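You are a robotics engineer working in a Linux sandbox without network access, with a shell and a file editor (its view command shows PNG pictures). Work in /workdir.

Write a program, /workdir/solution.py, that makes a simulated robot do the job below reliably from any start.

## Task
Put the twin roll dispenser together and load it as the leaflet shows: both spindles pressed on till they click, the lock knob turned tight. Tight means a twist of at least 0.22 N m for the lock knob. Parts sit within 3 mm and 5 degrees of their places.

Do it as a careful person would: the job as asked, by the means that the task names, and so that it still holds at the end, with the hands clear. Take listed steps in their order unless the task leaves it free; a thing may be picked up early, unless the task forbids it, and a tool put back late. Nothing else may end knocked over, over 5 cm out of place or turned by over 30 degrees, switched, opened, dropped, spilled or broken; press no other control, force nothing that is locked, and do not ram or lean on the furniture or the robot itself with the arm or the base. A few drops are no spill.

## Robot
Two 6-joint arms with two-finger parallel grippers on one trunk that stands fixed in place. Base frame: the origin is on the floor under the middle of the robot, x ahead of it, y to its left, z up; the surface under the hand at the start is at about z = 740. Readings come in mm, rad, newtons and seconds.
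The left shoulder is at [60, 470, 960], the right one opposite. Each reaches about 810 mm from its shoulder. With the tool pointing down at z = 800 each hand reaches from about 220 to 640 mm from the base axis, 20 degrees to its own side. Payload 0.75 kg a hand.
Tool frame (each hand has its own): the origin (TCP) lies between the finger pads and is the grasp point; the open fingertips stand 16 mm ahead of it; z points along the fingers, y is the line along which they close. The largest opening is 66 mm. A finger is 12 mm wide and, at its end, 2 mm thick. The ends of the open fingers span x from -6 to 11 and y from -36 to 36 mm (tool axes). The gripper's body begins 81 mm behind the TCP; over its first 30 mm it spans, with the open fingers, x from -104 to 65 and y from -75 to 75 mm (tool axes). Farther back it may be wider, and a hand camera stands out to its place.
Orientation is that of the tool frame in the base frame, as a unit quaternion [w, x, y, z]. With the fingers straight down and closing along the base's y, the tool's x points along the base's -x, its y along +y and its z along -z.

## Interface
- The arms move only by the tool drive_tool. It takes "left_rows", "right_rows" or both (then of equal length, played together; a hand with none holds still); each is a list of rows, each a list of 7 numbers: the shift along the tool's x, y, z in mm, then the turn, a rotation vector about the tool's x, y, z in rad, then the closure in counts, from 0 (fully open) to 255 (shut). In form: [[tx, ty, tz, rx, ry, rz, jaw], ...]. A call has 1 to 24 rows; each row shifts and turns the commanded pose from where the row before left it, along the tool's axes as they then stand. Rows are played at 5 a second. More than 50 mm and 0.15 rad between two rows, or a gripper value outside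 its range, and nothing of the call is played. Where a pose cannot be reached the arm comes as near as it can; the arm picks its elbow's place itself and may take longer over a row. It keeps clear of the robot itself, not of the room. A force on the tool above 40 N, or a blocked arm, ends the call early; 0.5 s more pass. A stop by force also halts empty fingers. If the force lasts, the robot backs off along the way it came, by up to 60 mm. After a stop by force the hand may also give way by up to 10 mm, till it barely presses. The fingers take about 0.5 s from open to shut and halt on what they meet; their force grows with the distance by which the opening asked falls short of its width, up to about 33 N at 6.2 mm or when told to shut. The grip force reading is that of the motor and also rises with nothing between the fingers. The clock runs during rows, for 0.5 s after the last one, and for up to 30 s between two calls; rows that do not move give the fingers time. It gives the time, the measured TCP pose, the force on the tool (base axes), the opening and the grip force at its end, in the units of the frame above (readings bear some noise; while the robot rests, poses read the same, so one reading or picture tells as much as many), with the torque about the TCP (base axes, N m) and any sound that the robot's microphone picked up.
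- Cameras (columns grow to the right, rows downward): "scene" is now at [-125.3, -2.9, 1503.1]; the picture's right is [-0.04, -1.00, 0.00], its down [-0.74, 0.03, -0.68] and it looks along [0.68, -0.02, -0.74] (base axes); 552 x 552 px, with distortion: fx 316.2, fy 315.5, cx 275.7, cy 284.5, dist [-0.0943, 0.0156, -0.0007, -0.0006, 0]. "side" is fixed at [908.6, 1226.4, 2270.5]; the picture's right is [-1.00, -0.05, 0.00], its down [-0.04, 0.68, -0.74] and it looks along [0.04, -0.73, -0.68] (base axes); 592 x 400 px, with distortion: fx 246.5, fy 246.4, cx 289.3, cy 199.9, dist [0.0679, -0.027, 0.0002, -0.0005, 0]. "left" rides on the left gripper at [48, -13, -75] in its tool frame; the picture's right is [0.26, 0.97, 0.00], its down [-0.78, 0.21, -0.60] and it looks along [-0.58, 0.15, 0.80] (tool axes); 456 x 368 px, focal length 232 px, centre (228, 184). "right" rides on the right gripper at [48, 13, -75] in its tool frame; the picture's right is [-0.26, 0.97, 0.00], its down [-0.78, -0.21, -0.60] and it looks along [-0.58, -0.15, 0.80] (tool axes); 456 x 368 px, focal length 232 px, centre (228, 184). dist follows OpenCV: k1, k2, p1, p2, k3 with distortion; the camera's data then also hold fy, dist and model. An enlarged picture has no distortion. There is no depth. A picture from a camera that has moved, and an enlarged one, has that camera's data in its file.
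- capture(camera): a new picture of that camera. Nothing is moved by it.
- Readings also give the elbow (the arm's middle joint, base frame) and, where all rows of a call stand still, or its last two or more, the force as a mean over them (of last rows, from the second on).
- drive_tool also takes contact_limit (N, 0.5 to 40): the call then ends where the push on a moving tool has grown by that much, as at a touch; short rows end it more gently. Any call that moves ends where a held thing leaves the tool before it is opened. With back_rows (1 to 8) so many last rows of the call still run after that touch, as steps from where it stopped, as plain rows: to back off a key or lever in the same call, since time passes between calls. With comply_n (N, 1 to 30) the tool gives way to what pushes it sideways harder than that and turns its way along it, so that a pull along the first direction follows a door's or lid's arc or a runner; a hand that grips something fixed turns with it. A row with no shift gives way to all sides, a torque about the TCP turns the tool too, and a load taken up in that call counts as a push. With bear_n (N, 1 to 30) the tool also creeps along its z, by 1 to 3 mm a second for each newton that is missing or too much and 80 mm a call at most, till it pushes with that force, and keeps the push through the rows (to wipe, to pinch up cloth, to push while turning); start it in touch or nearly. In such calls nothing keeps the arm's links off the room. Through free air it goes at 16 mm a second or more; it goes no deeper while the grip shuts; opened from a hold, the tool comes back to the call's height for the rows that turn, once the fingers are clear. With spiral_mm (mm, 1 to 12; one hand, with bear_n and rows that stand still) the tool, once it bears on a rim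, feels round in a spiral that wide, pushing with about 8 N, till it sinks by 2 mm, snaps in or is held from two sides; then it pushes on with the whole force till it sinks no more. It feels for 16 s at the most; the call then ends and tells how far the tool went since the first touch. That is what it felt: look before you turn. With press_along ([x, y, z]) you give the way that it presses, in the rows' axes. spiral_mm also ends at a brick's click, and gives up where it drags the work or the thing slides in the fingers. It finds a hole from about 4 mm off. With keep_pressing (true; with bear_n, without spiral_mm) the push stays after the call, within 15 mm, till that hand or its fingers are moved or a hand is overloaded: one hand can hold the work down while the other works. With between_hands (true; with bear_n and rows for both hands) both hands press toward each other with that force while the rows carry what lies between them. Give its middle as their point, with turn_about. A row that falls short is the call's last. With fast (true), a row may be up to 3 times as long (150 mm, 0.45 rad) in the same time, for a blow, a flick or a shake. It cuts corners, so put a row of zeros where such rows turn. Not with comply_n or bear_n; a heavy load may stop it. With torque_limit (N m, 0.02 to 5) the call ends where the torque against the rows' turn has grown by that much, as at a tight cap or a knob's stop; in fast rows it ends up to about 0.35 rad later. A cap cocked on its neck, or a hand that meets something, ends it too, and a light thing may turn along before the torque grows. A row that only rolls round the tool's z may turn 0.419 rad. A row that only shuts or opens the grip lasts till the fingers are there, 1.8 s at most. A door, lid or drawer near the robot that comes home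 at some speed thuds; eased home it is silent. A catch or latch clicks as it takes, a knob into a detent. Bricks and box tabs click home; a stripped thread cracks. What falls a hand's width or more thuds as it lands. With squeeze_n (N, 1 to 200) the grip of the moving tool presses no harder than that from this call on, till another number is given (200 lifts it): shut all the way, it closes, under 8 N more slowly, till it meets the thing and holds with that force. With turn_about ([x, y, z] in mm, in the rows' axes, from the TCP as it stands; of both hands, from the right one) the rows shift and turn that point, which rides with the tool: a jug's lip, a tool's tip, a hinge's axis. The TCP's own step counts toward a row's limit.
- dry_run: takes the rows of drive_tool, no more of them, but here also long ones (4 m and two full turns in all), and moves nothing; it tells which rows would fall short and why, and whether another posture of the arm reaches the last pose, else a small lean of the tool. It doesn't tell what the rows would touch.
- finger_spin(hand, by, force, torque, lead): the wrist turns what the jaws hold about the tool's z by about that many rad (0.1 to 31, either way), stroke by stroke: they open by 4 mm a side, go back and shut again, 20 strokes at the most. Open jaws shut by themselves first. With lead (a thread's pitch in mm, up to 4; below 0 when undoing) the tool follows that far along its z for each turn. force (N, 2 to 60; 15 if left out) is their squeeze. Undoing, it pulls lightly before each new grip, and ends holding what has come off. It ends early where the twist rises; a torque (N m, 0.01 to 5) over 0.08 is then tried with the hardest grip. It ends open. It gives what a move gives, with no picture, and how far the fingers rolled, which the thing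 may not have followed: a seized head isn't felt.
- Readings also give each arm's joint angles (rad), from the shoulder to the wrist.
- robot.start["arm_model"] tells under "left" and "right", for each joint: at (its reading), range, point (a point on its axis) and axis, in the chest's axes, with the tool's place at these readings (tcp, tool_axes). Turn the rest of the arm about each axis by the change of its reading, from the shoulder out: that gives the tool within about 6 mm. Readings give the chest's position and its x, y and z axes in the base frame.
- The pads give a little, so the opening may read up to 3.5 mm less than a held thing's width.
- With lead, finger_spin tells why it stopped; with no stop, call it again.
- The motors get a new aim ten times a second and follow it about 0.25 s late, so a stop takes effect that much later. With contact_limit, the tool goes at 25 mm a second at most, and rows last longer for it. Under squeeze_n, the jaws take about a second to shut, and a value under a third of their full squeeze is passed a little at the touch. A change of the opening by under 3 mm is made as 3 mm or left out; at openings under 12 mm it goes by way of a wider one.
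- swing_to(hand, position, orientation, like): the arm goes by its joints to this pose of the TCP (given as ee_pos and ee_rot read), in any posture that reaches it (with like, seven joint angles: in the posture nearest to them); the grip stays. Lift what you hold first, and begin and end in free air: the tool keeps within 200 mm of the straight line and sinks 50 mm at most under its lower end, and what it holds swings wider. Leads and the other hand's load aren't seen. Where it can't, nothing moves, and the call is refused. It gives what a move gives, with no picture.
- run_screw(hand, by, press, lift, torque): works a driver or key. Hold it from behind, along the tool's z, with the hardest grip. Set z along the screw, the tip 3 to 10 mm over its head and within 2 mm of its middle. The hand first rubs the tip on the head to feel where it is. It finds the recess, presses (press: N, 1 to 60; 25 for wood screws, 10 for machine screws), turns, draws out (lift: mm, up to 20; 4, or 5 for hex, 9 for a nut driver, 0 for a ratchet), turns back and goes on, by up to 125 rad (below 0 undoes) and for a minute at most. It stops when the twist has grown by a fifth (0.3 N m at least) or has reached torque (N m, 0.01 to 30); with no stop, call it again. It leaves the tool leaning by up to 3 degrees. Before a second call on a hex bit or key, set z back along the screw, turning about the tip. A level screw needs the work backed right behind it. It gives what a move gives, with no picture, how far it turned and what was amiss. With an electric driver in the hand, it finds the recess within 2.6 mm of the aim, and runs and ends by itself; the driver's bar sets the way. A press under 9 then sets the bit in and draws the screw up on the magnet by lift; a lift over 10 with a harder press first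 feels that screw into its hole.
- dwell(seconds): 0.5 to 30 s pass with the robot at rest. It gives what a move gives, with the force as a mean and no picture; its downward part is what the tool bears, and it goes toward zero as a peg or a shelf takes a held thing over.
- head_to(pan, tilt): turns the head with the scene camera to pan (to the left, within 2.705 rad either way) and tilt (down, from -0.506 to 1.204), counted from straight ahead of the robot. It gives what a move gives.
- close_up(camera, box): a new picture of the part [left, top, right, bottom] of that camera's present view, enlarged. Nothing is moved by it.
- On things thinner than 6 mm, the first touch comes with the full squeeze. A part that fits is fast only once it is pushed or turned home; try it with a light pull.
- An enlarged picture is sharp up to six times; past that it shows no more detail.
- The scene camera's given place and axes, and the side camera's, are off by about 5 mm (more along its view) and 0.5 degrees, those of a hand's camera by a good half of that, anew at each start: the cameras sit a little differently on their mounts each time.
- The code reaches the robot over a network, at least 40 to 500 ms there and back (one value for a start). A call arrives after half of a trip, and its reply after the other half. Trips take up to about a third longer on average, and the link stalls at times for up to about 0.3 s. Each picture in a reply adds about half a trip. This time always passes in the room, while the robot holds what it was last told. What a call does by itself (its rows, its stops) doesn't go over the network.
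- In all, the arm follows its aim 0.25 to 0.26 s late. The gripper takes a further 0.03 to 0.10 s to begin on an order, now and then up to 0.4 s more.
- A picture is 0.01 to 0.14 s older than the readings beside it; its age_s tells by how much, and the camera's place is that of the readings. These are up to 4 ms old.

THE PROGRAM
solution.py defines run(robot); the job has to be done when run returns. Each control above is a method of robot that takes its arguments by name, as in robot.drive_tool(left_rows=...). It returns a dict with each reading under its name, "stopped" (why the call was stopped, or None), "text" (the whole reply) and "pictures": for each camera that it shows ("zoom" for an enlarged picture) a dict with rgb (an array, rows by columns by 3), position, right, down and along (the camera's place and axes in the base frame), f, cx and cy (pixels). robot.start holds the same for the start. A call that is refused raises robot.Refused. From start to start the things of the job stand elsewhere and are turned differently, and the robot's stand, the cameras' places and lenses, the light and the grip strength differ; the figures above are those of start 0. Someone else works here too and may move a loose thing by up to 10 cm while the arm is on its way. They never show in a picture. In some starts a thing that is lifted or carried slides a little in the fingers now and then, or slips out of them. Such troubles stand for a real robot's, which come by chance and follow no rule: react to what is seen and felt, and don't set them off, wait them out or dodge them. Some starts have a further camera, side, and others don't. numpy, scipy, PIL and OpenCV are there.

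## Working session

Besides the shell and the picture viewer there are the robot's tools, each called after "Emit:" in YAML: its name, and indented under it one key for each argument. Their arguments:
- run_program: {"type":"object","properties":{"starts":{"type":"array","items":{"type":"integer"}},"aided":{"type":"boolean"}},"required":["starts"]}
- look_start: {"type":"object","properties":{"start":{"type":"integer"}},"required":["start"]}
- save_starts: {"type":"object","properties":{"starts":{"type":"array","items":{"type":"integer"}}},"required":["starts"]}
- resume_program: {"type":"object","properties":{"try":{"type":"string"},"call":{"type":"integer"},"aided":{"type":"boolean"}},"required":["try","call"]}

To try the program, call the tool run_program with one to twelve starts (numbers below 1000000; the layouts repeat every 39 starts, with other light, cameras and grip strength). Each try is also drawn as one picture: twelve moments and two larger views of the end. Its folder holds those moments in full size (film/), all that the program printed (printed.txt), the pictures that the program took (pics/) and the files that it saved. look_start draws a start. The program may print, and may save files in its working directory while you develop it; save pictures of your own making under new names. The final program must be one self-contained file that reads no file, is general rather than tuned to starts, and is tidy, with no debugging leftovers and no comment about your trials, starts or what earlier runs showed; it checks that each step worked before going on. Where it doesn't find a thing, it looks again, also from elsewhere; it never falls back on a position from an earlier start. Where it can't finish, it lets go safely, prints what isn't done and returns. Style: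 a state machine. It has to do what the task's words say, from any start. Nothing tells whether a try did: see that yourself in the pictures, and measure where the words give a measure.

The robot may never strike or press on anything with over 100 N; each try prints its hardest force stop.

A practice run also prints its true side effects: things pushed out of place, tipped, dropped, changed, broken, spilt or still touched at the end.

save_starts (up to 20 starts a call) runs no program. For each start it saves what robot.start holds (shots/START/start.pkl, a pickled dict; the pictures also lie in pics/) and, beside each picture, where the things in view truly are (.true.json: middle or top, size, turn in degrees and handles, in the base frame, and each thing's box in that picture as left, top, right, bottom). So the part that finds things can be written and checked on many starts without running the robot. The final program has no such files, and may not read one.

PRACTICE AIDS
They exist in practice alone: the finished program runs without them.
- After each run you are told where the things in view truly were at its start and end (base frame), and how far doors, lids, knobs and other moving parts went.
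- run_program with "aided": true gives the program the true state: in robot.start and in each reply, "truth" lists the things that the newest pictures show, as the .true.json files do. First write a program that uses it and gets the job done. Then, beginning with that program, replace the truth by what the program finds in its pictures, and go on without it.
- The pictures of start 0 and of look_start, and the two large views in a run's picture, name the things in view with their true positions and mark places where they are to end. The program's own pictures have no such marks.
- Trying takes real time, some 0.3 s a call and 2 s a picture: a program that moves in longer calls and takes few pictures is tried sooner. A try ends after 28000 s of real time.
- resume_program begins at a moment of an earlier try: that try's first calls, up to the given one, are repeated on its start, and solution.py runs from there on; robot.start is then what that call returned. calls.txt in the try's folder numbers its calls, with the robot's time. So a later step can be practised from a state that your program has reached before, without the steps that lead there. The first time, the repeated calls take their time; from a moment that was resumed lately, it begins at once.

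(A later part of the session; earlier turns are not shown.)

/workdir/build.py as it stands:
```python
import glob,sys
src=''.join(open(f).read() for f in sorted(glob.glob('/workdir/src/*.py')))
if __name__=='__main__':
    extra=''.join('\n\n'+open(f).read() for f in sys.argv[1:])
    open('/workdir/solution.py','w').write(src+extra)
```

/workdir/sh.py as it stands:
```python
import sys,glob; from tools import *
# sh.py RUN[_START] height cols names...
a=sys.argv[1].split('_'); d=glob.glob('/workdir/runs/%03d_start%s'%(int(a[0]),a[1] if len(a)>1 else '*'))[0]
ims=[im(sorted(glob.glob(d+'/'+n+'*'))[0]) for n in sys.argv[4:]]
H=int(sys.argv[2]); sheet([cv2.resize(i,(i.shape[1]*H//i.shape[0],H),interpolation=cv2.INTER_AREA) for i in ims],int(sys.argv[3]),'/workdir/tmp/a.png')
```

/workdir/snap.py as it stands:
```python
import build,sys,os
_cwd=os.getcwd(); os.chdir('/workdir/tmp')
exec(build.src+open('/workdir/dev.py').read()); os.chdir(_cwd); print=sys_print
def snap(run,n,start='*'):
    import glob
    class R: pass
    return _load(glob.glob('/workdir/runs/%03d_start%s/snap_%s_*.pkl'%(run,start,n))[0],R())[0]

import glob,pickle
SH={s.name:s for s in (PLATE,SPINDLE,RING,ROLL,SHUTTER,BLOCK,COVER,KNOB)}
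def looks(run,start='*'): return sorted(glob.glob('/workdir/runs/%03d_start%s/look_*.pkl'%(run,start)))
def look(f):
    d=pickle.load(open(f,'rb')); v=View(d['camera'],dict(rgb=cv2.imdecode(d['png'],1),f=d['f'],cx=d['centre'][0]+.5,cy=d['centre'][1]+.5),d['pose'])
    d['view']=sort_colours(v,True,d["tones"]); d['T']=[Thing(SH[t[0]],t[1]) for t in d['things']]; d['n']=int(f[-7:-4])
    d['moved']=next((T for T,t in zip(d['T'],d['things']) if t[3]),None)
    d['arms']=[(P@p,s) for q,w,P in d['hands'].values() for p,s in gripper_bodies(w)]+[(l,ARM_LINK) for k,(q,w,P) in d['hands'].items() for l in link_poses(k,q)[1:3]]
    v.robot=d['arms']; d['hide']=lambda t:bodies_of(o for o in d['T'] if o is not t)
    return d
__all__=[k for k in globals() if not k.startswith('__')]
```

```bash
cd /workdir && awk '/approach shutter/{f=1} /approach cover|orient/{f=0} f' runs/072_start283/trace.txt | grep -v "fit back" | cut -c1-130 | head -170
```

```text
424 781s approach shutter right seat cost 1.2 pitch 10->9 rise 0
   fit shutter ['r', 's'] 0.93 [-3.32  1.15 -0.09] [-0.56 -1.82 -0.68]
428 795s grip
    w 3.00
433 803s transport
436 815s align
   fit shutter ['r', 's'] 0.68 [ 1.05  0.58 -0.67] [ 0.37 -1.53 -0.14]
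   fit shutter ['r', 's'] 0.60 [ 0.79 -0.08 -1.79] [-0.02 -1.51  0.03]
   fit shutter ['r', 's'] 0.61 [ 2.02  0.07 -2.35] [ 0.09 -3.6  -0.07]
   fit shutter ['r', 's'] 0.50 [ 0.22 -0.37 -0.62] [-0.3  -0.19 -0.05]
   fit shutter ['r', 's'] 0.79 [-0.04  0.14 -0.26] [-0.01 -0.06 -0.16]
    align rel [33.5 -0.4 37.9] [ -0.2 -23.9  -0.4] F [0.22, 0.62, 1.78] w 3.00
442 820s choose
442 820s transport
443 822s align
   fit shutter ['r', 's'] 0.81 [ 0.37 -0.02 -0.28] [-0.12 -0.24 -0.03]
   fit shutter ['r', 's'] None [0. 0. 0.] [0. 0. 0.]
    align rel [-0.7 -0.3 21.3] [-0.2 -0.3  0.1] F [-2.97, -7.42, 0.45] w 3.00
452 832s slot_in
    453 p0 to 24 rel [ 5.6 -0.3 24.8] [ 0.  -7.8  0.2] F [-3.63, -7.73, 0.16] w 3.00
    455 p0 to 19 rel [ 6.   0.6 19.2] [ 0.  -8.   0.1] F [-0.26, -0.9, 1.75] w 3.00
    456 p0 to 15 rel [ 5.6 -0.6 18.1] [ 0.1 -7.6  0.3] F [0.01, 0.49, 5.92] w 3.00
    457 p0 to 14 rel [ 5.5 -0.9 18.1] [-0.  -7.5  0.5] F [-0.96, -0.29, 7.28] w 3.00
    458 p0 to 24 rel [ 7.7  0.9 21.2] [ 0.  -7.8  0.2] F [3.23, 7.4, -3.49] w 3.00
    462 p0 to 19 rel [ 5.8  1.4 21.9] [-0.2 -7.7  0.5] F [-0.21, 0.73, 2.14] w 3.00
    463 p0 to 18 rel [ 6.1  1.2 19.6] [-0.4 -8.   0.1] F [-3.52, -6.37, 0.71] w 3.00
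    464 p0 to 15 rel [ 5.1  0.9 18.7] [-0.4 -8.  -0.1] F [-3.18, -4.95, 2.06] w 3.00
    465 p0 to 14 rel [ 4.6  0.7 18.9] [-0.4 -8.  -0.1] F [-1.91, -2.88, 2.88] w 3.00
    466 p0 to 24 rel [ 4.2 -0.4 24.7] [ 0.  -8.   0.5] F [-3.82, -8.1, 0.06] w 3.00
    472 p0 to 19 rel [ 6.9 -1.  18.8] [ 0.  -8.1 -0.2] F [0.49, -0.24, 2.33] w 3.00
    473 p0 to 14 rel [ 6.8 -2.  17.9] [ 0.1 -7.8  0. ] F [-0.95, -2.42, 6.06] w 3.00
    474 p0 to 13 rel [ 6.8 -2.4 17.7] [ 0.1 -7.7  0.2] F [-0.83, -1.85, 7.17] w 3.00
    475 p0 to 24 rel [ 7.9 -0.9 21.2] [ 0.2 -7.8  0.1] F [3.14, 6.9, -3.48] w 3.00
    481 p0 to 19 rel [ 7.2  0.2 18.3] [ 0.2 -8.1  0. ] F [-2.17, -3.46, 2.48] w 3.00
    482 p0 to 14 rel [ 6.6 -1.8 18.3] [-0.2 -8.   0.3] F [-2.2, -2.57, 6.9] w 3.00
    483 p0 to 14 rel [ 6.2 -2.1 18.2] [-0.2 -7.8  0.3] F [-2.0, -1.44, 7.27] w 3.00
    484 p0 to 24 rel [ 5.8  1.4 23.8] [-0.3 -8.  -0.2] F [4.56, 10.82, -2.83] w 3.00
    490 p0 to 19 rel [ 7.8  3.3 19.7] [ 0.2 -8.1  0. ] F [-0.99, -0.68, 2.2] w 3.00
    491 p0 to 15 rel [ 8.3  2.9 18. ] [ 0.1 -8.1  0.1] F [-0.54, -0.19, 4.99] w 3.00
    492 p0 to 13 rel [ 8.3  2.8 17.9] [ 0.1 -8.1  0.2] F [-3.17, -4.0, 6.42] w 3.00
    493 p0 to 13 rel [ 7.8  2.  17.5] [ 0.1 -8.   0.3] F [-1.02, 0.27, 7.2] w 3.00
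    494 p0 to 24 rel [ 6.4  1.2 22.6] [ 0.9 -8.1  0.6] F [-3.84, -8.39, -0.06] w 3.00
    500 p0 to 19 rel [ 7.  -2.6 19. ] [ 0.2 -8.2 -0.1] F [-3.53, -7.65, 0.98] w 3.00
    501 p0 to 14 rel [ 5.4 -2.9 18. ] [ 0.1 -8.   0.1] F [-1.57, -2.14, 5.55] w 3.00
    502 p0 to 14 rel [ 5.4 -3.4 18. ] [ 0.  -8.   0.2] F [-1.54, -1.34, 7.09] w 3.00
TROUBLE the shutter does not find its slot
    slot_in rel [ 5.4 -3.4 18. ] [ 0.  -8.   0.2] F [-1.54, -1.34, 7.09] w 3.00
502 911s recover
502 911s survey
510 929s check
510 929s choose
510 929s transport
513 946s align
   fit shutter ['r', 's'] None [0. 0. 0.] [-0.  0.  0.]
   fit shutter ['r', 's'] None [0. 0. 0.] [0. 0. 0.]
   fit shutter ['r', 's'] None [0. 0. 0.] [ 0. -0. -0.]
    align rel [ 0.3 -0.4 22.4] [ 0.1 -0.2 -0.1] F [0.67, 2.61, -3.1] w 3.00
533 968s slot_in
    534 p0 to 24 rel [13.9  0.5 20.8] [ 0.2 -7.9  0.2] F [-3.36, -7.31, 0.2] w 3.00
    537 p0 to 19 rel [13.2 -1.1 23. ] [ 0.  -7.9  0.2] F [2.98, 7.82, -1.16] w 3.00
    538 p0 to 18 rel [13.2 -0.6 22.7] [ 0.  -7.9  0.2] F [3.14, 7.65, -1.58] w 3.00
    539 p0 to 24 rel [13.1  0.8 23.4] [ 0.1 -8.   0.1] F [4.18, 9.51, -2.64] w 3.00
    541 p0 to 19 rel [13.2  1.3 22.4] [ 0.  -8.   0.1] F [3.92, 8.95, -1.64] w 3.00
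    542 p0 to 18 rel [14.1  1.8 16.3] [-0.  -8.2 -0.1] F [-0.44, -0.45, 1.63] w 3.00
    543 p0 to 12 rel [13.5  0.7 15.2] [-0.1 -7.8  0.2] F [-0.4, 1.32, 5.97] w 3.00
    544 p0 to 11 rel [13.2  0.4 15. ] [-0.1 -7.6  0.4] F [-0.95, 0.19, 7.64] w 3.00
    545 p0 to 24 rel [12.8  0.1 20.5] [ 0.3 -7.8  0.2] F [-2.91, -7.13, -0.42] w 3.00
    548 p0 to 19 rel [12.6 -3.3 23.1] [-0.3 -7.7  0.2] F [0.37, 1.07, 6.38] w 3.00
    549 p0 to 19 rel [11.4 -2.7 22.1] [-0.3 -7.6  0.2] F [2.36, 3.23, 6.63] w 3.00
    550 p0 to 24 rel [13.8  0.6 23.5] [ 0.1 -7.8 -0.1] F [4.42, 9.37, -2.79] w 3.00
    551 p0 to 19 rel [15.7  0.8 18. ] [ 0.4 -7.9  0.1] F [-0.97, -1.84, 1.73] w 3.00
    552 p0 to 14 rel [14.8 -0.8 14.8] [ 0.1 -7.8  0.3] F [-0.96, -0.17, 5.19] w 3.00
    553 p0 to 10 rel [14.4 -1.7 14.5] [-0.1 -7.6  0.6] F [-1.71, -1.13, 8.78] w 3.00
    554 p0 to 10 rel [14.2 -1.3 14.5] [ 0.  -7.6  0.6] F [-1.99, -3.17, 7.76] w 3.00
    555 p0 to 24 rel [14.   2.8 22.8] [-0.1 -7.8  0.3] F [3.78, 7.97, -3.39] w 3.00
    556 p0 to 19 rel [13.6  0.9 20.5] [-0.3 -7.8 -0. ] F [-2.96, -6.29, 2.1] w 3.00
    557 p0 to 16 rel [14.9  0.9 16.3] [-0.3 -8.1  0.2] F [-1.52, -2.38, 2.92] w 3.00
    558 p0 to 12 rel [13.5  0.8 14.8] [-0.3 -7.6  0.2] F [-1.5, -2.11, 4.38] w 3.00
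    559 p0 to 11 rel [13.5  0.5 14.7] [-0.4 -7.6  0.3] F [-2.03, -3.7, 5.46] w 3.00
    560 p0 to 10 rel [13.3  0.1 14.5] [-0.4 -7.5  0.4] F [-1.75, -2.43, 6.99] w 3.00
    561 p0 to 24 rel [12.9 -3.3 24.2] [-0.3 -8.  -0.1] F [-3.24, -7.47, 0.36] w 3.00
    562 p0 to 19 rel [11.3 -4.3 21.9] [-0.4 -7.8 -0. ] F [-1.85, -4.37, 2.3] w 3.00
    563 p0 to 17 rel [ 9.  -3.8 20.1] [-0.5 -7.3 -0.4] F [0.6, -0.7, 5.22] w 3.00
    564 p0 to 16 rel [ 9.2 -2.9 20. ] [-0.4 -7.4 -0.4] F [0.18, 0.02, 5.85] w 3.00
    565 p0 to 16 rel [ 9.3 -3.1 19.8] [-0.4 -7.4 -0.4] F [0.66, -0.35, 6.43] w 3.00
TROUBLE the shutter does not find its slot
    slot_in rel [ 9.3 -3.1 19.8] [-0.4 -7.4 -0.4] F [0.66, -0.35, 6.43] w 3.00
565 1024s recover
565 1024s survey
572 1040s check
572 1040s choose
572 1040s transport
575 1056s align
   fit shutter ['r', 's'] None [0. 0. 0.] [ 0. -0.  0.]
   fit shutter ['r', 's'] None [0. 0. 0.] [-0. -0.  0.]
   fit shutter ['r', 's'] None [0. 0. 0.] [-0.  0.  0.]
    align rel [-0.3 -0.5 20.6] [ 0.  -0.2  0.2] F [-3.25, -8.07, 0.63] w 3.00
585 1064s slot_in
    586 p0 to 24 rel [ 6.  -0.3 24. ] [-0.3 -7.9  0.1] F [-3.54, -7.75, 0.05] w 3.00
    587 p0 to 19 rel [ 4.8 -0.7 21.6] [-0.3 -7.9  0.1] F [-1.02, -1.7, 1.79] w 3.00
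    588 p0 to 17 rel [ 4.6 -1.1 20.4] [-0.4 -7.9  0.1] F [-0.79, -0.67, 3.8] w 3.00
    589 p0 to 16 rel [ 4.5 -1.4 20.4] [-0.4 -7.9  0.1] F [-1.89, -2.83, 5.12] w 3.00
    590 p0 to 16 rel [ 4.  -1.4 20.1] [-0.5 -7.6  0.4] F [1.08, 4.2, 10.18] w 3.00
    591 p0 to 24 rel [ 5.1  1.1 24.8] [-0.5 -7.7 -0.2] F [4.36, 9.74, -2.97] w 3.00
    596 p0 to 19 rel [ 8.   1.3 20.1] [-0.1 -8.1  0.1] F [-1.24, -1.3, 3.92] w 3.00
    597 p0 to 16 rel [ 7.8  0.1 19.7] [-0.2 -7.8  0.5] F [-2.18, -3.2, 8.06] w 3.00
    598 p0 to 15 rel [ 7.7 -0.1 19.7] [-0.2 -7.8  0.6] F [-1.77, -2.29, 8.01] w 3.00
    599 p0 to 24 rel [ 7.3  0.2 20.9] [ 0.2 -7.8  0.4] F [-3.14, -7.17, 0.44] w 3.00
    604 p0 to 19 rel [ 6.6 -1.3 20.3] [-0.  -8.   0.3] F [-0.3, -0.68, 3.92] w 3.00
    605 p0 to 16 rel [ 6.4 -2.  19.9] [-0.1 -8.   0.4] F [-1.65, -2.52, 6.38] w 3.00
    606 p0 to 15 rel [ 5.9 -2.3 19.8] [-0.1 -7.8  0.4] F [-1.09, -1.48, 7.41] w 3.00
    607 p0 to 24 rel [ 8.2 -1.  24.6] [-0.2 -8.2 -0.2] F [2.94, 6.65, -3.24] w 3.00
    613 p0 to 19 rel [ 6.   0.1 19.8] [-0.  -7.6  0.4] F [0.31, 2.14, 4.88] w 3.00
    614 p0 to 16 rel [ 5.9 -1.  19.8] [-0.1 -7.5  0.6] F [-3.61, -7.76, 4.44] w 3.00
    615 p0 to 16 rel [ 4.6 -3.3 19.8] [-0.5 -7.4  0.5] F [-0.55, -1.39, 4.26] w 3.00
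    616 p0 to 24 rel [ 8.2  1.8 23.3] [-0.2 -7.7 -0.1] F [4.0, 9.76, -2.63] w 3.00
    622 p0 to 19 rel [ 6.7  2.2 20.2] [-0.1 -7.8 -0.3] F [0.23, 1.7, 2.54] w 3.00
    623 p0 to 16 rel [ 6.   1.3 19.3] [-0.1 -7.4  0.3] F [-0.82, 0.68, 6.58] w 3.00
    624 p0 to 15 rel [ 5.6  0.9 19.2] [-0.1 -7.4  0.8] F [-1.56, -0.33, 9.98] w 3.00
    625 p0 to 24 rel [ 5.4  0.3 22.3] [ 0.4 -8.2  0.1] F [-3.57, -8.18, 0.27] w 3.00
    631 p0 to 19 rel [ 6.4 -2.7 19.8] [-0.1 -8.   0.1] F [-0.52, -1.9, 3.34] w 3.00
    632 p0 to 15 rel [ 6.5 -3.6 19.6] [-0.2 -8.   0.2] F [-1.39, -5.11, 6.67] w 3.00
    633 p0 to 15 rel [ 6.3 -4.1 19.5] [-0.3 -7.8  0.2] F [-0.6, -1.84, 7.49] w 3.00
TROUBLE the shutter does not find its slot
    slot_in rel [ 6.3 -4.1 19.5] [-0.3 -7.8  0.2] F [-0.6, -1.84, 7.49] w 3.00
633 1140s recover
633 1140s survey
641 1158s check
641 1158s choose
641 1158s transport
644 1174s align
   fit shutter ['r', 's'] None [0. 0. 0.] [0. 0. 0.]
   fit shutter ['r', 's'] None [0. 0. 0.] [-0. -0. -0.]
    align rel [-0.4  0.6 19.6] [ 0.1 -0.2 -0.3] F [0.67, 2.26, 1.3] w 3.00
654 1185s slot_in
    655 p0 to 24 rel [13.  -0.3 24.4] [-0.  -7.8  0.2] F [-3.44, -7.25, 0.71] w 3.00
    656 p0 to 19 rel [13.5 -0.2 20.7] [-0.1 -7.8  0.2] F [-0.34, -1.19, 2.92] w 3.00
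    657 p0 to 16 rel [12.9 -0.7 20.4] [-0.2 -7.6  0.4] F [-1.07, -1.95, 5.49] w 3.00
    658 p0 to 16 rel [12.  -2.  20.3] [-0.3 -7.6  0.4] F [-2.0, -3.08, 3.5] w 3.00
    659 p0 to 24 rel [14.2 -0.2 25.2] [-0.5 -7.8  0.2] F [4.04, 9.23, -2.82] w 3.00
    664 p0 to 19 rel [14.2  1.3 20.4] [ 0.1 -8.   0.1] F [-3.28, -4.64, 2.08] w 3.00
    665 p0 to 16 rel [13.3 -1.  20. ] [-0.2 -7.5  0.6] F [-0.68, 2.86, 10.55] w 3.00
    666 p0 to 16 rel [13.2 -0.3 20. ] [-0.  -7.5  1. ] F [-1.58, 0.15, 10.32] w 3.00
    667 p0 to 24 rel [12.3  0.3 22.2] [ 0.5 -8.   0.1] F [-3.54, -7.51, 0.42] w 3.00
    673 p0 to 19 rel [12.3 -1.4 20.9] [-0.2 -7.9 -0.1] F [-3.91, -7.84, 2.65] w 3.00
    674 p0 to 16 rel [12.  -2.2 20.7] [-0.2 -7.8 -0. ] F [-3.57, -6.77, 5.47] w 3.00
    675 p0 to 16 rel [12.  -2.3 20.2] [-0.1 -7.7  0.4] F [-1.02, -1.39, 7.31] w 3.00
    676 p0 to 24 rel [12.7 -0.7 23.3] [-0.  -7.7  0.1] F [4.14, 9.26, -3.29] w 3.00
    680 p0 to 19 rel [14.1  0.4 20.3] [ 0.1 -7.8  0.2] F [-2.7, -5.3, 1.52] w 3.00
    681 p0 to 16 rel [13.5 -1.4 20.3] [-0.1 -7.8  0.3] F [-3.35, -5.42, 4.69] w 3.00
    682 p0 to 16 rel [13.4 -1.3 20.3] [-0.  -7.8  0.6] F [0.14, 1.22, 7.55] w 3.00
    683 p0 to 24 rel [14.9 -0.1 24.1] [-0.2 -8.   0.3] F [3.98, 9.94, -3.11] w 3.00
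    687 p0 to 19 rel [14.1  2.4 20.1] [-0.  -7.8  0.1] F [-0.46, 0.82, 5.18] w 3.00
    688 p0 to 16 rel [14.   2.1 20. ] [-0.  -7.8  0.2] F [-1.88, -0.97, 8.18] w 3.00
    689 p0 to 16 rel [14.   2.2 20. ] [ 0.  -7.8  0.3] F [-2.38, -2.92, 7.52] w 3.00
    690 p0 to 24 rel [12.   0.9 21.9] [ 0.5 -8.4  0.3] F [-3.66, -8.39, 0.38] w 3.00
    695 p0 to 19 rel [13.8 -2.9 20.4] [ 0.  -8.  -0.1] F [-0.13, -2.21, 2.68] w 3.00
    696 p0 to 16 rel [13.6 -4.3 20.1] [ 0.  -7.8  0.3] F [-0.04, -0.55, 6.19] w 3.00
    697 p0 to 16 rel [13.4 -4.5 19.9] [ 0.  -7.7  0.4] F [0.29, 1.12, 7.31] w 3.00
TROUBLE the shutter does not find its slot
    slot_in rel [13.4 -4.5 19.9] [ 0.  -7.7  0.4] F [0.29, 1.12, 7.31] w 3.00
697 1253s recover
697 1253s survey
705 1271s check
705 1271s choose
705 1271s transport
708 1287s align
   fit shutter ['r', 's'] None [0. 0. 0.] [0. 0. 0.]
   fit shutter ['r', 's'] None [0. 0. 0.] [-0.  0.  0.]
   fit shutter ['r', 's'] None [0. 0. 0.] [-0.  0. -0.]
```

```bash
cd /workdir && ls runs/072_start283 | grep ^v_ | sort -t_ -k2 -n | tr '\n' ' '; python3 sh.py 072_start283 330 4 v_437 v_438 v_440 v_441 v_444 v_445 v_451 v_452 v_514 v_515 v_450 v_449; awk '/approach shutter/{f=1} /approach cover|orient/{f=0} f' runs/072_start283/trace.txt | grep -v "fit back" | grep -v " p0 to" | cut -c1-130 | tail -60; cat src/45_vision*
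```

```text
v_61_left.jpg v_62_scene.jpg v_86_left.jpg v_87_scene.jpg v_113_left.jpg v_114_scene.jpg v_122_left.jpg v_123_scene.jpg v_126_left.jpg v_127_scene.jpg v_149_left.jpg v_150_scene.jpg v_174_left.jpg v_175_scene.jpg v_184_left.jpg v_185_scene.jpg v_189_left.jpg v_190_scene.jpg v_207_left.jpg v_208_scene.jpg v_217_left.jpg v_218_scene.jpg v_223_left.jpg v_224_scene.jpg v_249_scene.jpg v_253_left.jpg v_254_scene.jpg v_266_left.jpg v_267_scene.jpg v_270_left.jpg v_271_scene.jpg v_295_scene.jpg v_298_left.jpg v_299_scene.jpg v_307_left.jpg v_308_scene.jpg v_311_left.jpg v_312_scene.jpg v_333_scene.jpg v_337_right.jpg v_338_scene.jpg v_362_left.jpg v_363_scene.jpg v_386_left.jpg v_387_scene.jpg v_396_left.jpg v_397_scene.jpg v_402_left.jpg v_403_scene.jpg v_424_scene.jpg v_427_right.jpg v_428_scene.jpg v_437_right.jpg v_438_scene.jpg v_441_right.jpg v_442_scene.jpg v_444_right.jpg v_445_scene.jpg v_449_right.jpg v_450_scene.jpg v_514_right.jpg v_515_scene.jpg v_522_right.jpg v_523_scene.jpg v_528_right.jpg v_529_scene.jpg v_576_right.jpg v_577_scene.jpg v_581_right.jpg v_582_scene.jpg v_584_right.jpg v_585_scene.jpg v_645_right.jpg v_646_scene.jpg v_650_right.jpg v_651_scene.jpg v_709_right.jpg v_710_scene.jpg v_717_right.jpg v_718_scene.jpg v_722_right.jpg v_723_scene.jpg v_777_right.jpg v_778_scene.jpg v_782_right.jpg v_783_scene.jpg v_804_right.jpg v_805_scene.jpg v_816_right.jpg v_817_scene.jpg v_824_right.jpg v_825_scene.jpg v_843_right.jpg v_844_scene.jpg v_855_right.jpg v_856_scene.jpg v_861_right.jpg v_862_scene.jpg v_901_right.jpg v_902_scene.jpg v_913_scene.jpg v_916_right.jpg v_919_right.jpg v_920_scene.jpg v_930_right.jpg v_931_scene.jpg v_934_right.jpg v_935_scene.jpg v_965_scene.jpg v_968_right.jpg v_969_scene.jpg v_977_right.jpg v_978_scene.jpg v_981_right.jpg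 v_982_scene.jpg v_996_right.jpg v_997_scene.jpg v_1001_right.jpg v_1010_right.jpg v_1018_right.jpg v_1026_right.jpg v_1035_right.jpg v_1043_right.jpg v_1051_right.jpg v_1060_right.jpg TROUBLE the shutter does not find its slot
    slot_in rel [ 5.1 -7.  22. ] [-0.3 -7.2  1. ] F [0.43, 1.3, 13.01] w 3.40
765 1368s recover
765 1368s survey
773 1387s check
773 1387s choose
773 1387s transport
776 1403s align
   fit shutter ['r', 's'] None [0. 0. 0.] [-0. -0.  0.]
   fit shutter ['r', 's'] None [0. 0. 0.] [ 0. -0. -0.]
    align rel [ 0.2  0.1 21.4] [ 0.2 -0.1  0.4] F [0.46, 1.32, -3.61] w 3.00
788 1416s slot_in
    803 p5 to 4 rel [-3.5 -1.9  9.2] [-0.2  0.6  0.3] F [0.81, 1.38, 9.62] w 3.00
    slot_in rel [-0.4 -6.9  9.2] [-0.2  0.6  0.3] F [0.81, 1.38, 9.62] w 3.00
803 1443s confirm_slot
   fit shutter ['r', 's'] None [0. 0. 0.] [ 0. -0. -0.]
TROUBLE the shutter does not stand in its slot
    confirm_slot rel [ 1.2 -3.5  9.2] [-0.2  0.6  0.4] F [0.81, 1.38, 9.62] w 3.00
805 1443s recover
805 1443s survey
812 1459s check
812 1459s choose
812 1459s transport
815 1474s align
   fit shutter ['r', 's'] None [0. 0. 0.] [-0.  0. -0.]
   fit shutter ['r', 's'] None [0. 0. 0.] [-0.  0.  0.]
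    align rel [ 0.  -0.7 20.5] [ 0.1 -0.2  0.1] F [-3.5, -7.44, 0.68] w 3.00
825 1484s slot_in
    slot_in rel [-1.  -5.6  7.4] [0.2 0.5 0. ] F [-2.01, -2.16, 10.39] w 3.00
842 1514s confirm_slot
   fit shutter ['r', 's'] None [0. 0. 0.] [ 0.  0. -0.]
TROUBLE the shutter does not stand in its slot
    confirm_slot rel [ 8.7 -3.   7.4] [0.1 0.5 0.5] F [-2.01, -2.16, 10.39] w 3.00
844 1514s recover
844 1514s survey
851 1531s check
851 1531s choose
851 1531s transport
854 1546s align
   fit shutter ['r', 's'] None [0. 0. 0.] [0. 0. 0.]
   fit shutter ['r', 's'] None [0. 0. 0.] [-0. -0. -0.]
    align rel [ 0.3  0.5 19.7] [0.1 0.  0. ] F [-3.44, -7.64, 0.72] w 3.00
862 1554s slot_in
    slot_in rel [-1.8 -2.3  3.5] [-0.   0.6  1. ] F [-2.63, -3.92, 11.39] w 3.00
900 1621s confirm_slot
   fit shutter ['r', 's'] None [0. 0. 0.] [-0. -0. -0.]
    confirm_slot rel [-1.3 -4.2  3.5] [-0.   0.6  0.3] F [-2.63, -3.92, 11.39] w 3.00
902 1621s release
904 1625s survey
912 1640s check
   fit shutter ['s'] 0.70 [-0.11  2.7  -0.04] [-3.54 -0.17  0.24]
   fit shutter ['s'] 0.70 [-1.07  2.86 -4.76] [-3.13 -0.23  0.62]
   fit shutter ['s'] 0.60 [-0.08  2.56 -0.01] [-3.36 -0.06 -0.  ]
   fit shutter ['s'] 0.70 [-0.29  2.66 -8.22] [-3.61 -0.31  0.2 ]
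   fit shutter ['s'] 0.65 [-1.4   3.14 -6.52] [-3.1  -0.22  0.65]
   fit shutter ['s'] 0.68 [-0.01  2.71 -0.16] [-3.63 -0.01 -0.11]
   fit shutter ['s'] 0.61 [-0.24  3.2  -5.22] [-3.54 -0.27  0.01]
   fit shutter ['s'] 0.64 [-1.98  3.29 -9.78] [-3.13 -0.23  0.67]
   fit shutter ['s'] 0.60 [ 0.43  3.37 -2.82] [-3.21  0.02  0.13]
913 1640s choose


# ------------------------------------------------------------------- vision

# The tones of all things, counted from that of the wood: the mean, then the spread.
COLOURS = (
    ("wood", (0, 0, -0.1), (0.05, 0.08, 0.4)),
    ("shade", (0.08, -0.12, -0.5), (0.08, 0.14, 0.4)),
    (PLATE, (-0.18, 0.25, 0.4), (0.04, 0.06, 0.28)),
    (SPINDLE, (-0.21, 0.32, -0.2), (0.05, 0.07, 0.28)),
    (RING, (0.55, -0.4, 0.0), (0.15, 0.25, 0.45)),
    (ROLL, (-0.04, 0.29, 0.3), (0.06, 0.06, 0.35)),
    (SHUTTER, (0.03, -0.85, 0.0), (0.1, 0.2, 0.45)),
    (SHUTTER, (-0.04, -0.35, 0.35), (0.06, 0.15, 0.2)),
    (BLOCK, (0.15, -0.25, -0.2), (0.07, 0.12, 0.35)),
    (COVER, (-0.55, 0.6, 0.0), (0.18, 0.15, 0.4)),
    (KNOB, (-0.14, 0.27, -1.1), (0.08, 0.1, 0.35)),
)
# Scores of a fit: beyond doubt, good enough, and too poor for the thing to be there.
PLAIN, SURE, FAINT = 0.7, 0.5, 0.3
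ON_BENCH = np.array([20, 20, 0, 0, 0, 0.3])
ASTRAY = np.array([20, 20, 4, 0.08, 0.08, 0.3])
ON_PEG = np.array([0.5, 0.5, 5, 0.01, 0.01, 0.005])
ON_POST = np.array([2, 2, 2, 0, 0, 0.1])
IN_HAND = np.array([3, 0.5, 3, 0.01, 0.08, 0.01])


def sort_colours(view, on_bench, wood_tones):
    """Give a view the chance of each colour at each pixel. wood_tones keeps the bench's tone for each camera."""
    rgb = cv2.GaussianBlur(view.rgb, (0, 0), 0.8)
    tone, wood = tones(rgb), looks_wooden(rgb) & on_bench
    if wood.mean() > 0.15 or view.camera not in wood_tones:
        wood_tones[view.camera] = np.percentile(tone[wood], (50, 70), axis=0)[(0, 0, 1), (0, 1, 2)] - (0, 0, 0.05)
    tone -= wood_tones[view.camera]
    chances = {}
    for key, mean, spread in COLOURS:
        distance = np.square((tone - np.float32(mean)) / np.float32(spread)).sum(2)
        chances[key] = chances.get(key, 0) + (1 + distance / 6) ** -5
    total = sum(chances.values()) + 1e-3
    view.colours = {key: value / total for key, value in chances.items()}
    # In shade a thing takes on the next darker grey, and with a sheen the next lighter one.
    grey, black = view.colours[SPINDLE], view.colours[KNOB]
    view.colours[PLATE] += 0.8 * grey
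    view.colours.update({SPINDLE: grey + 0.45 * black, KNOB: black + 0.6 * grey})
    return view


def sample(view, image, points):
    """An image's values where a grid of points shows."""
    pixels = view.project(points).astype(np.float32)
    return cv2.remap(image, pixels[..., 0], pixels[..., 1], cv2.INTER_LINEAR, borderMode=cv2.BORDER_REPLICATE)


def first_hit(view, bodies, points):
    """How far in front of each point its line of sight meets a body; -inf if it meets none."""
    rays = unit(points - view.eye)
    entry = np.full(len(points), np.inf)
    for pose, solid in bodies:
        entry = np.minimum(entry, solid.entry((view.eye - pose[:3, 3]) @ pose[:3, :3], rays @ pose[:3, :3]))
    return length(points - view.eye) - entry


def silhouette(view, bodies):
    mask = np.zeros(view.size[::-1], np.uint8)
    for pose, solid in bodies:
        pixels = np.clip(view.project(carry(pose, solid.points)), -1e4, 1e4)
        cv2.fillConvexPoly(mask, cv2.convexHull(pixels.round().astype(np.int32)), 1)
    return mask


def outline(view, thing, hiding, spacing=2.0):
    """Points on a thing's visible edges, the way out of it across the line of sight, and which are of holes.

    Some bodies and the robot hide what is behind them, unless hiding is None.
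    """
    loops = []
    for pose, solid in thing.bodies:
        corners = carry(pose, solid.points)
        rays = unit(corners - view.eye)
        ahead = unit(rays.mean(0))
        across = unit(np.cross(ahead, [0.3, 0.5, 0.8]))
        flat = rays @ np.c_[across, np.cross(ahead, across)] / np.maximum(rays @ ahead, 0.02)[:, None]
        loops.append((corners[cv2.convexHull(np.float32(flat * 500), returnPoints=False)[:, 0]], False))
    for hole in thing.shape.holes:
        mouth = carry(thing.pose, hole)
        if unit(np.cross(mouth[1] - mouth[0], mouth[2] - mouth[1])) @ unit(view.eye - mouth[0]) > 0.3:
            loops.append((mouth, True))
    parts = [(*along_loop(loop, spacing), hole) for loop, hole in loops]
    points, directions = (np.vstack([part[i] for part in parts]) for i in (0, 1))
    holes = np.concatenate([np.full(len(part[0]), part[2]) for part in parts])
    outward = unit(np.cross(directions, points - view.eye))
    own = first_hit(view, thing.bodies, points + outward * ~holes[:, None])
    keep = np.where(holes, own < 1, np.isinf(own)) & (view.local(points)[:, 2] > 20)
    keep &= view.shows(view.project(points), 3)
    hiding = [] if hiding is None else [*hiding, *view.robot]
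    hiding += [(thing.pose @ pose, solid) for pose, solid in thing.companions]
    for step in (-1.5, 1.5):
        keep[keep] = first_hit(view, hiding, points[keep] + step * outward[keep]) < 1
    return points[keep], outward[keep], holes[keep]


def find_edges(view, shape, points, outward, holes, reach):
    """How far out the true edge lies from each outline point, and how clear it is (0 to 1)."""
    pixel = np.median(view.local(points)[:, 2]) / view.f
    step = max(pixel / 2, reach / 20)
    rim = int(np.ceil(max(2 * pixel, reach / 4, 0.8) / step))
    count = int(np.ceil(reach / step)) + rim
    offsets = np.arange(-count, count + 1) * step
    lines = points[:, None] + offsets[:, None] * outward[:, None]
    aside = unit(np.cross(outward, points - view.eye))[:, None] * max(pixel, 0.6)
    image = view.rgb.astype(np.float32)
    colour = sum(sample(view, image, lines + side * aside) for side in (-1, 0, 1)) / 3
    colour = gaussian_filter1d(colour, 1.2, axis=1)
    own = gaussian_filter1d(sample(view, view.colours[shape], lines), rim / 3, axis=1)
    here, inside, outside = slice(rim, -rim), slice(0, -2 * rim), slice(2 * rim, None)
    slope = length(np.gradient(colour, axis=1))[:, here]
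    level = colour.mean(2) + 20
    contrast = length(colour[:, inside] - colour[:, outside]) / (level[:, inside] + level[:, outside])
    fitting = np.where(holes[:, None], np.clip(3 * np.log(level[:, inside] / level[:, outside]), 0, 1),
                       (0.2 + own[:, inside]) * (1.2 - own[:, outside]) / 1.44)
    peaks = (slope >= np.roll(slope, 1, 1)) & (slope >= np.roll(slope, -1, 1))
    merit = (peaks * np.sqrt(slope) * fitting * np.exp(-(offsets[here] / reach) ** 2))[:, 1:-1]
    row, best = np.arange(len(points)), merit.argmax(1) + 1
    fine = np.clip(peak_offset(*(slope[row, best + k] for k in (-1, 0, 1))), -0.5, 0.5)
    clear = np.minimum(contrast[row, best] / 0.15, 1) * np.minimum(2 * fitting[row, best], 1) * peaks[row, best]
    return offsets[here][best] + fine * step, clear, np.full(len(points), np.hypot(0.25, 0.4 * pixel))


def fit(thing, views, hiding, spread, frame=None, reaches=(8, 4, 2, 1.5)):
    """Move a thing until its outline lies on the edges in the views.

    spread tells how far it may be shifted and turned in the axes of frame (by
    default the base axes at its middle). Gives the share of the visible outline
    that lies on an edge, and that outline's length.
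    """
    frame = shift(*thing.middle) if frame is None else frame
    moved, before = np.zeros(6), thing.pose
    for reach in reaches:
        rows, found = [], []
        for view in views:
            points, outward, holes = outline(view, thing, hiding)
            if len(points) >= 5:
                found.append(find_edges(view, thing.shape, points, outward, holes, reach))
                normals = outward @ frame[:3, :3]
                rows.append(np.c_[normals, np.cross(carry(inverse(frame), points), normals)] * spread)
        if not rows:
            return 0.0, 0.0
        rows, (misses, clear, noise) = np.vstack(rows), np.hstack(found)
        step = np.zeros(6)
        for scale in (2, 1, 0.5, 0.25, 0.25):
            left = (misses - rows @ step) / np.maximum(scale * reach, 1.5 * noise)
            weight = 0.15 * clear / (noise * (1 + left ** 2)) ** 2
            step = np.linalg.solve(rows.T * weight @ rows + np.eye(6), rows.T * weight @ misses - moved)
        moved += step
        thing.pose = frame @ nudge(step * spread) @ inverse(frame) @ thing.pose
    if not thing.shape.period:
        thing.pose = thing.pose @ turn(Z, -heading(inverse(before) @ thing.pose))
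    on_edge = abs(misses - rows @ step) < 2.2 * noise
    return float((np.minimum(2 * clear, 1) * on_edge).mean()), 2.0 * len(misses)


def likeness(views, thing, hiding):
    """How well colours and dark holes bear out a thing's outline: 1 at best, 0 for no sign of it."""
    marks = []
    for view in views:
        points, outward, holes = outline(view, thing, hiding)
        if len(points):
            pairs = points[:, None] + outward[:, None] * np.array([[-1.7], [2.2]])
            own = sample(view, view.colours[thing.shape], pairs)
            level = np.log(sample(view, view.rgb, pairs).mean(2) + 10)
            marks += [(own[:, 0] - own[:, 1])[~holes], np.clip(4 * (level[:, 0] - level[:, 1]), 0, 1)[holes]]
    return float(np.concatenate(marks).mean()) if marks else 0.0


def coverage(view, thing):
    """How much of a thing's colour lies within its silhouette."""
    return float((view.colours[thing.shape] * silhouette(view, thing.bodies)).sum())


def guesses(view, shape, rests, companions, seed):
    """For each of some ways of resting, the thing near a seed point that the colours suit best."""
    size = shape.high - shape.low
    margin = np.clip(size[:2].max() / 14, 3, 10)
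    steps = np.arange(-size[:2].max() / 3 - 8, size[:2].max() / 3 + 8, margin * 0.8)
    shifts = np.stack(np.meshgrid(steps, steps, [0]), -1).reshape(-1, 3)
    colour = cv2.GaussianBlur(view.colours[shape], (0, 0), 0.3 * margin * view.f / length(seed - view.eye))
    for rest in rests:
        period = 2 * np.pi if lies(rest) else shape.period
        middle = carry(rest, shape.middle[None])[0]
        place = hit_level(view.eye, seed - view.eye, TABLE + min(middle[2], 10 if shape is PLATE else 60))
        ranked = []
        for yaw in np.arange(0, period + 1e-3, 2.4 * margin / size.max()):
            thing = Thing(shape, shift(*place[:2], TABLE) @ turn(Z, yaw) @ rest, companions)
            points, outward, holes = outline(view, thing, None, size.max() / 16)
            if (~holes).sum() > 8:
                inside, outside = (sample(view, colour, (points + side * margin * outward)[~holes] + shifts[:, None])
                                   for side in (-0.7, 0.7))
                scores = (inside - outside).mean(1)
                thing.pose = shift(*shifts[scores.argmax()]) @ thing.pose
                ranked.append((scores.max(), thing))
        if ranked:
            yield max(ranked, key=lambda entry: entry[0])[1]


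def half_turn(thing):
    pivot = shift(*thing.middle)
    return Thing(thing.shape, pivot @ turn(Z, np.pi) @ inverse(pivot) @ thing.pose, thing.companions)


def two_ways(thing):
    """Whether a thing differs from itself turned by half on the bench."""
    return thing.shape.period > np.pi or lies(thing.pose)


def judge(thing, views, hiding, spread=ON_BENCH, **options):
    """Fit a thing to the views; gives how sure it is to be there (0 to 1), or None if too little of it shows."""
    support, seen = fit(thing, views, hiding, spread, **options)
    if seen < 0.5 * length(thing.shape.high - thing.shape.low):
        return None
    return (support + likeness(views, thing, hiding)) / 2


def find(view, shape, rests, known, region, companions=(), tray=None, least=SURE):
    """Look in a region (a mask) of a view for one more thing of a shape, with a least score; gives it or None.

    It has one of some rests and stands in none of the known things, but it may lie on a tray:
    the plate, or the cover once that is on.
    """
    hiding = bodies_of(known)
    level = ROOF if tray and tray.shape is COVER else FLOOR
    if tray:
        known = [thing for thing in known if thing is not tray and thing.shape is not PLATE
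                 and thing.points[:, 2].max() > TABLE + level]
    taken = silhouette(view, view.robot + bodies_of(thing for thing in known if thing.shape is not PLATE))
    mask = np.uint8((view.colours[shape] > 0.5) & region & (cv2.dilate(taken, np.ones((5, 5))) == 0))
    radius = length(shape.high - shape.low) / 2
    best, best_score = None, least
    for _ in range(8):
        depth = cv2.distanceTransform(np.pad(mask, 1), cv2.DIST_L2, 3)[1:-1, 1:-1]
        if depth.max() < 2.5 or best and best_score > PLAIN:
            break
        peak = np.array(np.unravel_index(depth.argmax(), depth.shape)[::-1])
        span = radius * view.f / view.local(hit_level(view.eye, view.rays(peak), TABLE))[2]
        core = np.argwhere(depth > 0.45 * depth.max())[:, ::-1]
        seed = core[length(core - peak) <= span].mean(0)
        for spot in (seed, peak):
            cv2.circle(mask, tuple(int(value) for value in spot), int(0.7 * span) + 3, 0, -1)
        for guess in guesses(view, shape, rests, companions, hit_level(view.eye, view.rays(seed), TABLE)):
            sight, spread = view.eye - guess.middle, ON_BENCH
            raised = Thing(shape, shift(*level * sight / sight[2]) @ guess.pose)
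            if tray and overlap(raised, tray):
                guess, spread = raised, ON_BENCH if shape is KNOB else ASTRAY
            for thing in [guess, half_turn(guess)] if two_ways(guess) else [guess]:
                score = judge(thing, [view], hiding, spread, reaches=(radius / 10 + 3, 5, 3, 2)) or 0
                score *= min(1, len(outline(view, thing, hiding)[0]) / (1.2 * radius))
                if score > best_score and not any(overlap(thing, other) for other in known):
                    best, best_score = thing, score
    return best


def overlap(one, other):
    """Whether two things on the bench would stand in each other."""
    if {one.shape, other.shape} == {SHUTTER, BLOCK}:
        return False
    hulls = [cv2.convexHull(np.float32(thing.points[:, :2])) for thing in (one, other)]
    return cv2.intersectConvexConvex(*hulls)[0] > 0.25 * min(map(cv2.contourArea, hulls))Traceback (most recent call last):
  File "/workdir/sh.py", line 3, in <module>
    a=sys.argv[1].split('_'); d=glob.glob('/workdir/runs/%03d_start%s'%(int(a[0]),a[1] if len(a)>1 else '*'))[0]
                                ~~~~~~~~~~~~~~~~~~~~~~~~~~~~~~~~~~~~~~~~~~~~~~~~~~~~~~~~~~~~~~~~~~~~~~~~~~~~~^^^
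IndexError: list index out of range
```

View /workdir/tmp/a.png

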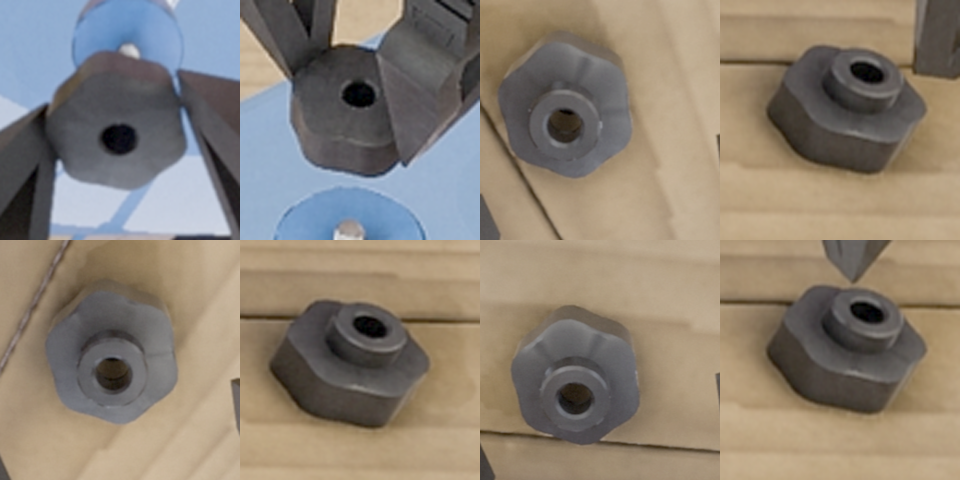

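```bash
cd /workdir && python3 sh.py 72_283 300 4 v_437 v_438 v_441 v_442 v_444 v_445 v_449 v_450 v_514 v_515 v_528 v_529
```

```text
(no output)
```

View /workdir/tmp/a.png

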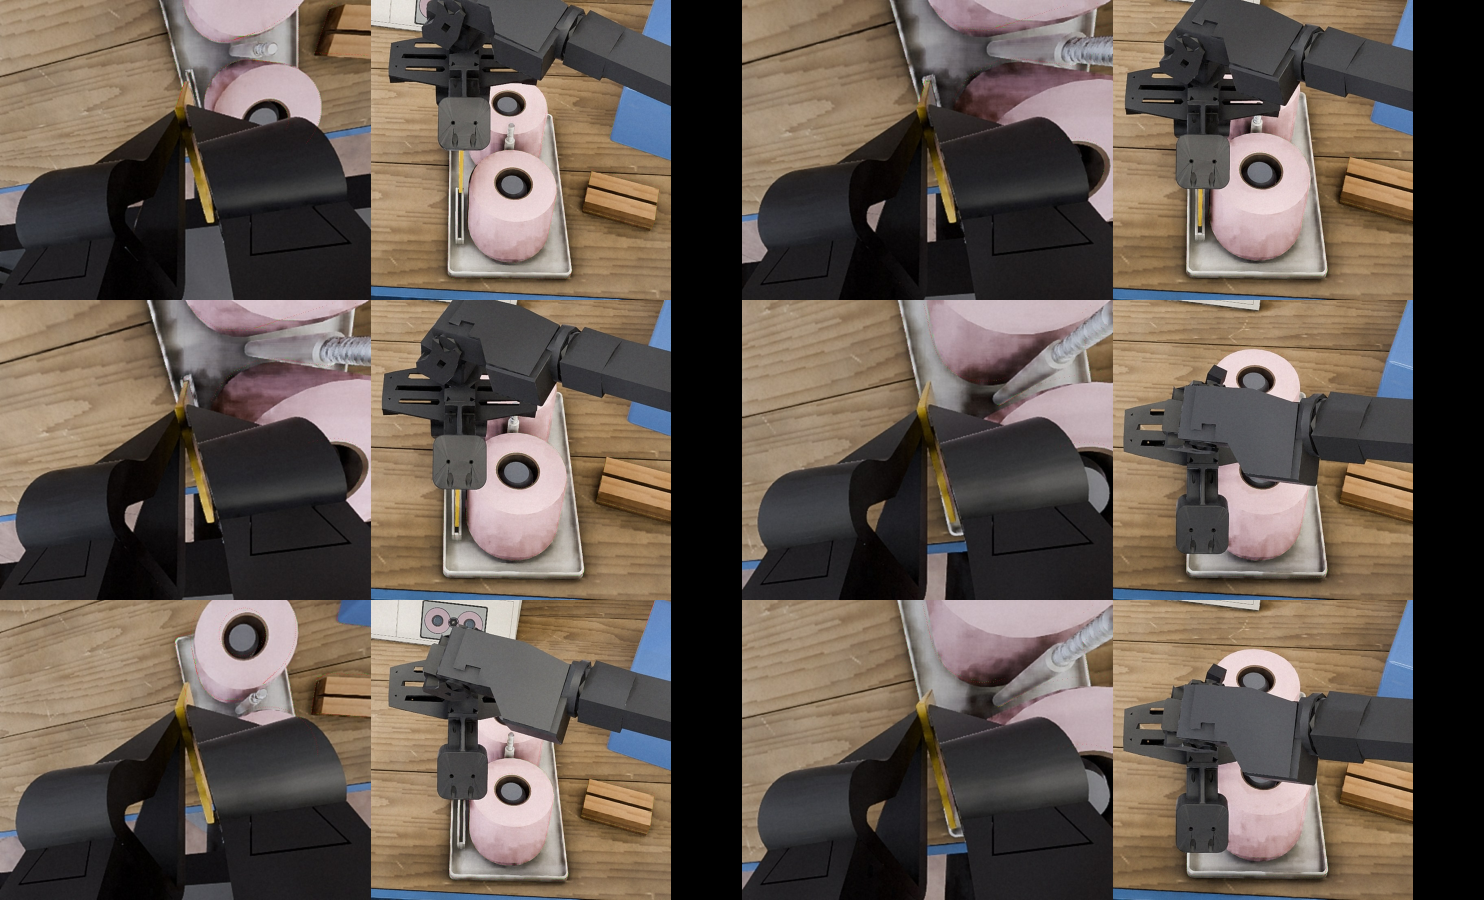

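```bash
cd /workdir && cat an24.py | head -20; cat evalhand.py | head -40; cat viz.py | head -40
```

```text
import build,sys,tools; exec(build.src)
def smap(k):
    p=tools.load(k)['pictures']['scene']
    K=np.array([[p['f'],0,p['cx']],[0,p.get('fy',p['f']),p['cy']],[0,0,1]]); K2=np.array([[p['f'],0,400],[0,p['f'],300],[0,0,1]])
    mx,my=cv2.initUndistortRectifyMap(K,np.array(p.get('dist',np.zeros(5))),None,K2,(800,600),cv2.CV_32F)
    u=cv2.remap(np.ascontiguousarray(p['rgb'][...,:3]),mx,my,cv2.INTER_CUBIC)
    v=View('scene',dict(rgb=u,f=p['f'],cx=400,cy=300),picture_pose(p))
    return sort_colours(BenchMap([v]).view,{})
if __name__=='__main__':
    ims=[]
    for k in range(39):
        v=smap(k); B=Bench(); B.outline_top(v); P=Relief.places(); lo,hi=P[B.top].min(0),P[B.top].max(0)
        I=v.rgb.copy(); cv2.rectangle(I,(int(lo[1]+850),int(lo[0]-150)),(int(hi[1]+850),int(hi[0]-150)),(0,255,0),5)
        I=cv2.resize(I[::-1,::-1],None,fx=.22,fy=.22,interpolation=cv2.INTER_AREA); cv2.putText(I,str(k),(3,14),0,.5,(255,255,0),2); ims.append(I)
    tools.sheet(ims,5,'tmp/a.png')
from snap import *
import sys
def pairs(runs,shape):
    for r in runs:
        L=looks(r); 
        for a,b in zip(L,L[1:]):
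            if int(b[-7:-4])!=int(a[-7:-4])+1: continue
            d=pickle.load(open(a,'rb'))
            if d['state']!='align' or d['camera']=='scene' or not any(t[3] and t[0]==shape.name for t in d['things']): continue
            yield a,look(a),look(b)
def rel_truth(d,thing):
    T=[t for t in d['truth'] or [] if KIND.get(t['name']) is thing.shape]; P=[t for t in d['truth'] if t['name']=='back plate']
    if not T or not P: return None,None
    t=min(T,key=lambda t:length(np.array(t['centre'])-thing.middle)); p=[x for x in d['T'] if x.shape is PLATE][0]
    return (np.array(t['centre'])-P[0]['centre'])+p.middle*[1,1,0]+[0,0,P[0]['centre'][2]],t['tilt']
if __name__=='__main__':
  for f,a,b in pairs([49],ROLL):
    t=b['moved']; side=a['camera']; H=b['hands'][side][2]; tc,tilt=rel_truth(b,t); out=[]
    p0=t.pose
    for sp in (IN_HAND,np.array([3,2.5,3,.05,.08,.01])):
        t.pose=p0; s=judge(t,[a['view'],b['view']],b['hide'](t),sp,frame=H); 
        out.append('%.2f %s t%.1f loc%s'%(s,(t.middle-tc).round(1) if tc is not None else '',lean(t.pose)/DEG,carry(inverse(H)@t.pose,np.array([[0,0,90]]))[0].round(1)))
    print(f[17:-4],'tilt',tilt,' | '.join(out))
def overlay(view,things,hiding=(),k=2,crop=None,reach=2):
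    I=cv2.resize(view.rgb,None,fx=k,fy=k,interpolation=cv2.INTER_CUBIC); U=[]
    for t in things:
        hid=list(hiding)+[b for o in things if o is not t for b in o.bodies]
        p,n,h=outline(view,t,hid)
        if len(p)<5: continue
        off,cl,_=find_edges(view,t.shape,p,n,h,reach)
        for u,c in zip((view.project(p+n*off[:,None])+.5)*k,cl):
            if c>.3: I[int(np.clip(u[1],0,len(I)-1)),int(np.clip(u[0],0,I.shape[1]-1))]=(0,255,0)
        u=(view.project(p)+.5)*k; U.append(u)
        for a in u.astype(int): I[a[1],a[0]]=(255,0,0)
    if crop and U:
        U=np.vstack(U); a=np.maximum(U.min(0)-crop,0).astype(int); b=(U.max(0)+crop).astype(int); I=I[a[1]:b[1],a[0]:b[0]]
    return I
def arm_bodies(C,side,q,w):
    T=C.tool(side,q); return [(T@p,s) for p,s in gripper_bodies(w)]
KIND={'back plate':PLATE,'dispenser cover':COVER,'shutter':SHUTTER,'brake ring':RING,'pink toilet roll':ROLL,'lock knob':KNOB,'roll spindle':SPINDLE,'slotted block':BLOCK}
def from_truth(tr):
    out=[]
    for t in tr:
        if t['name'] not in KIND: continue
        s=KIND[t['name']]; rest=s.rests[1] if s is SPINDLE and t['tilt']<45 else s.rests[0]
        out.append(Thing(s,shift(*t['centre'][:2],TABLE)@turn(Z,t['yaw']*DEG)@rest))
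    return out
```

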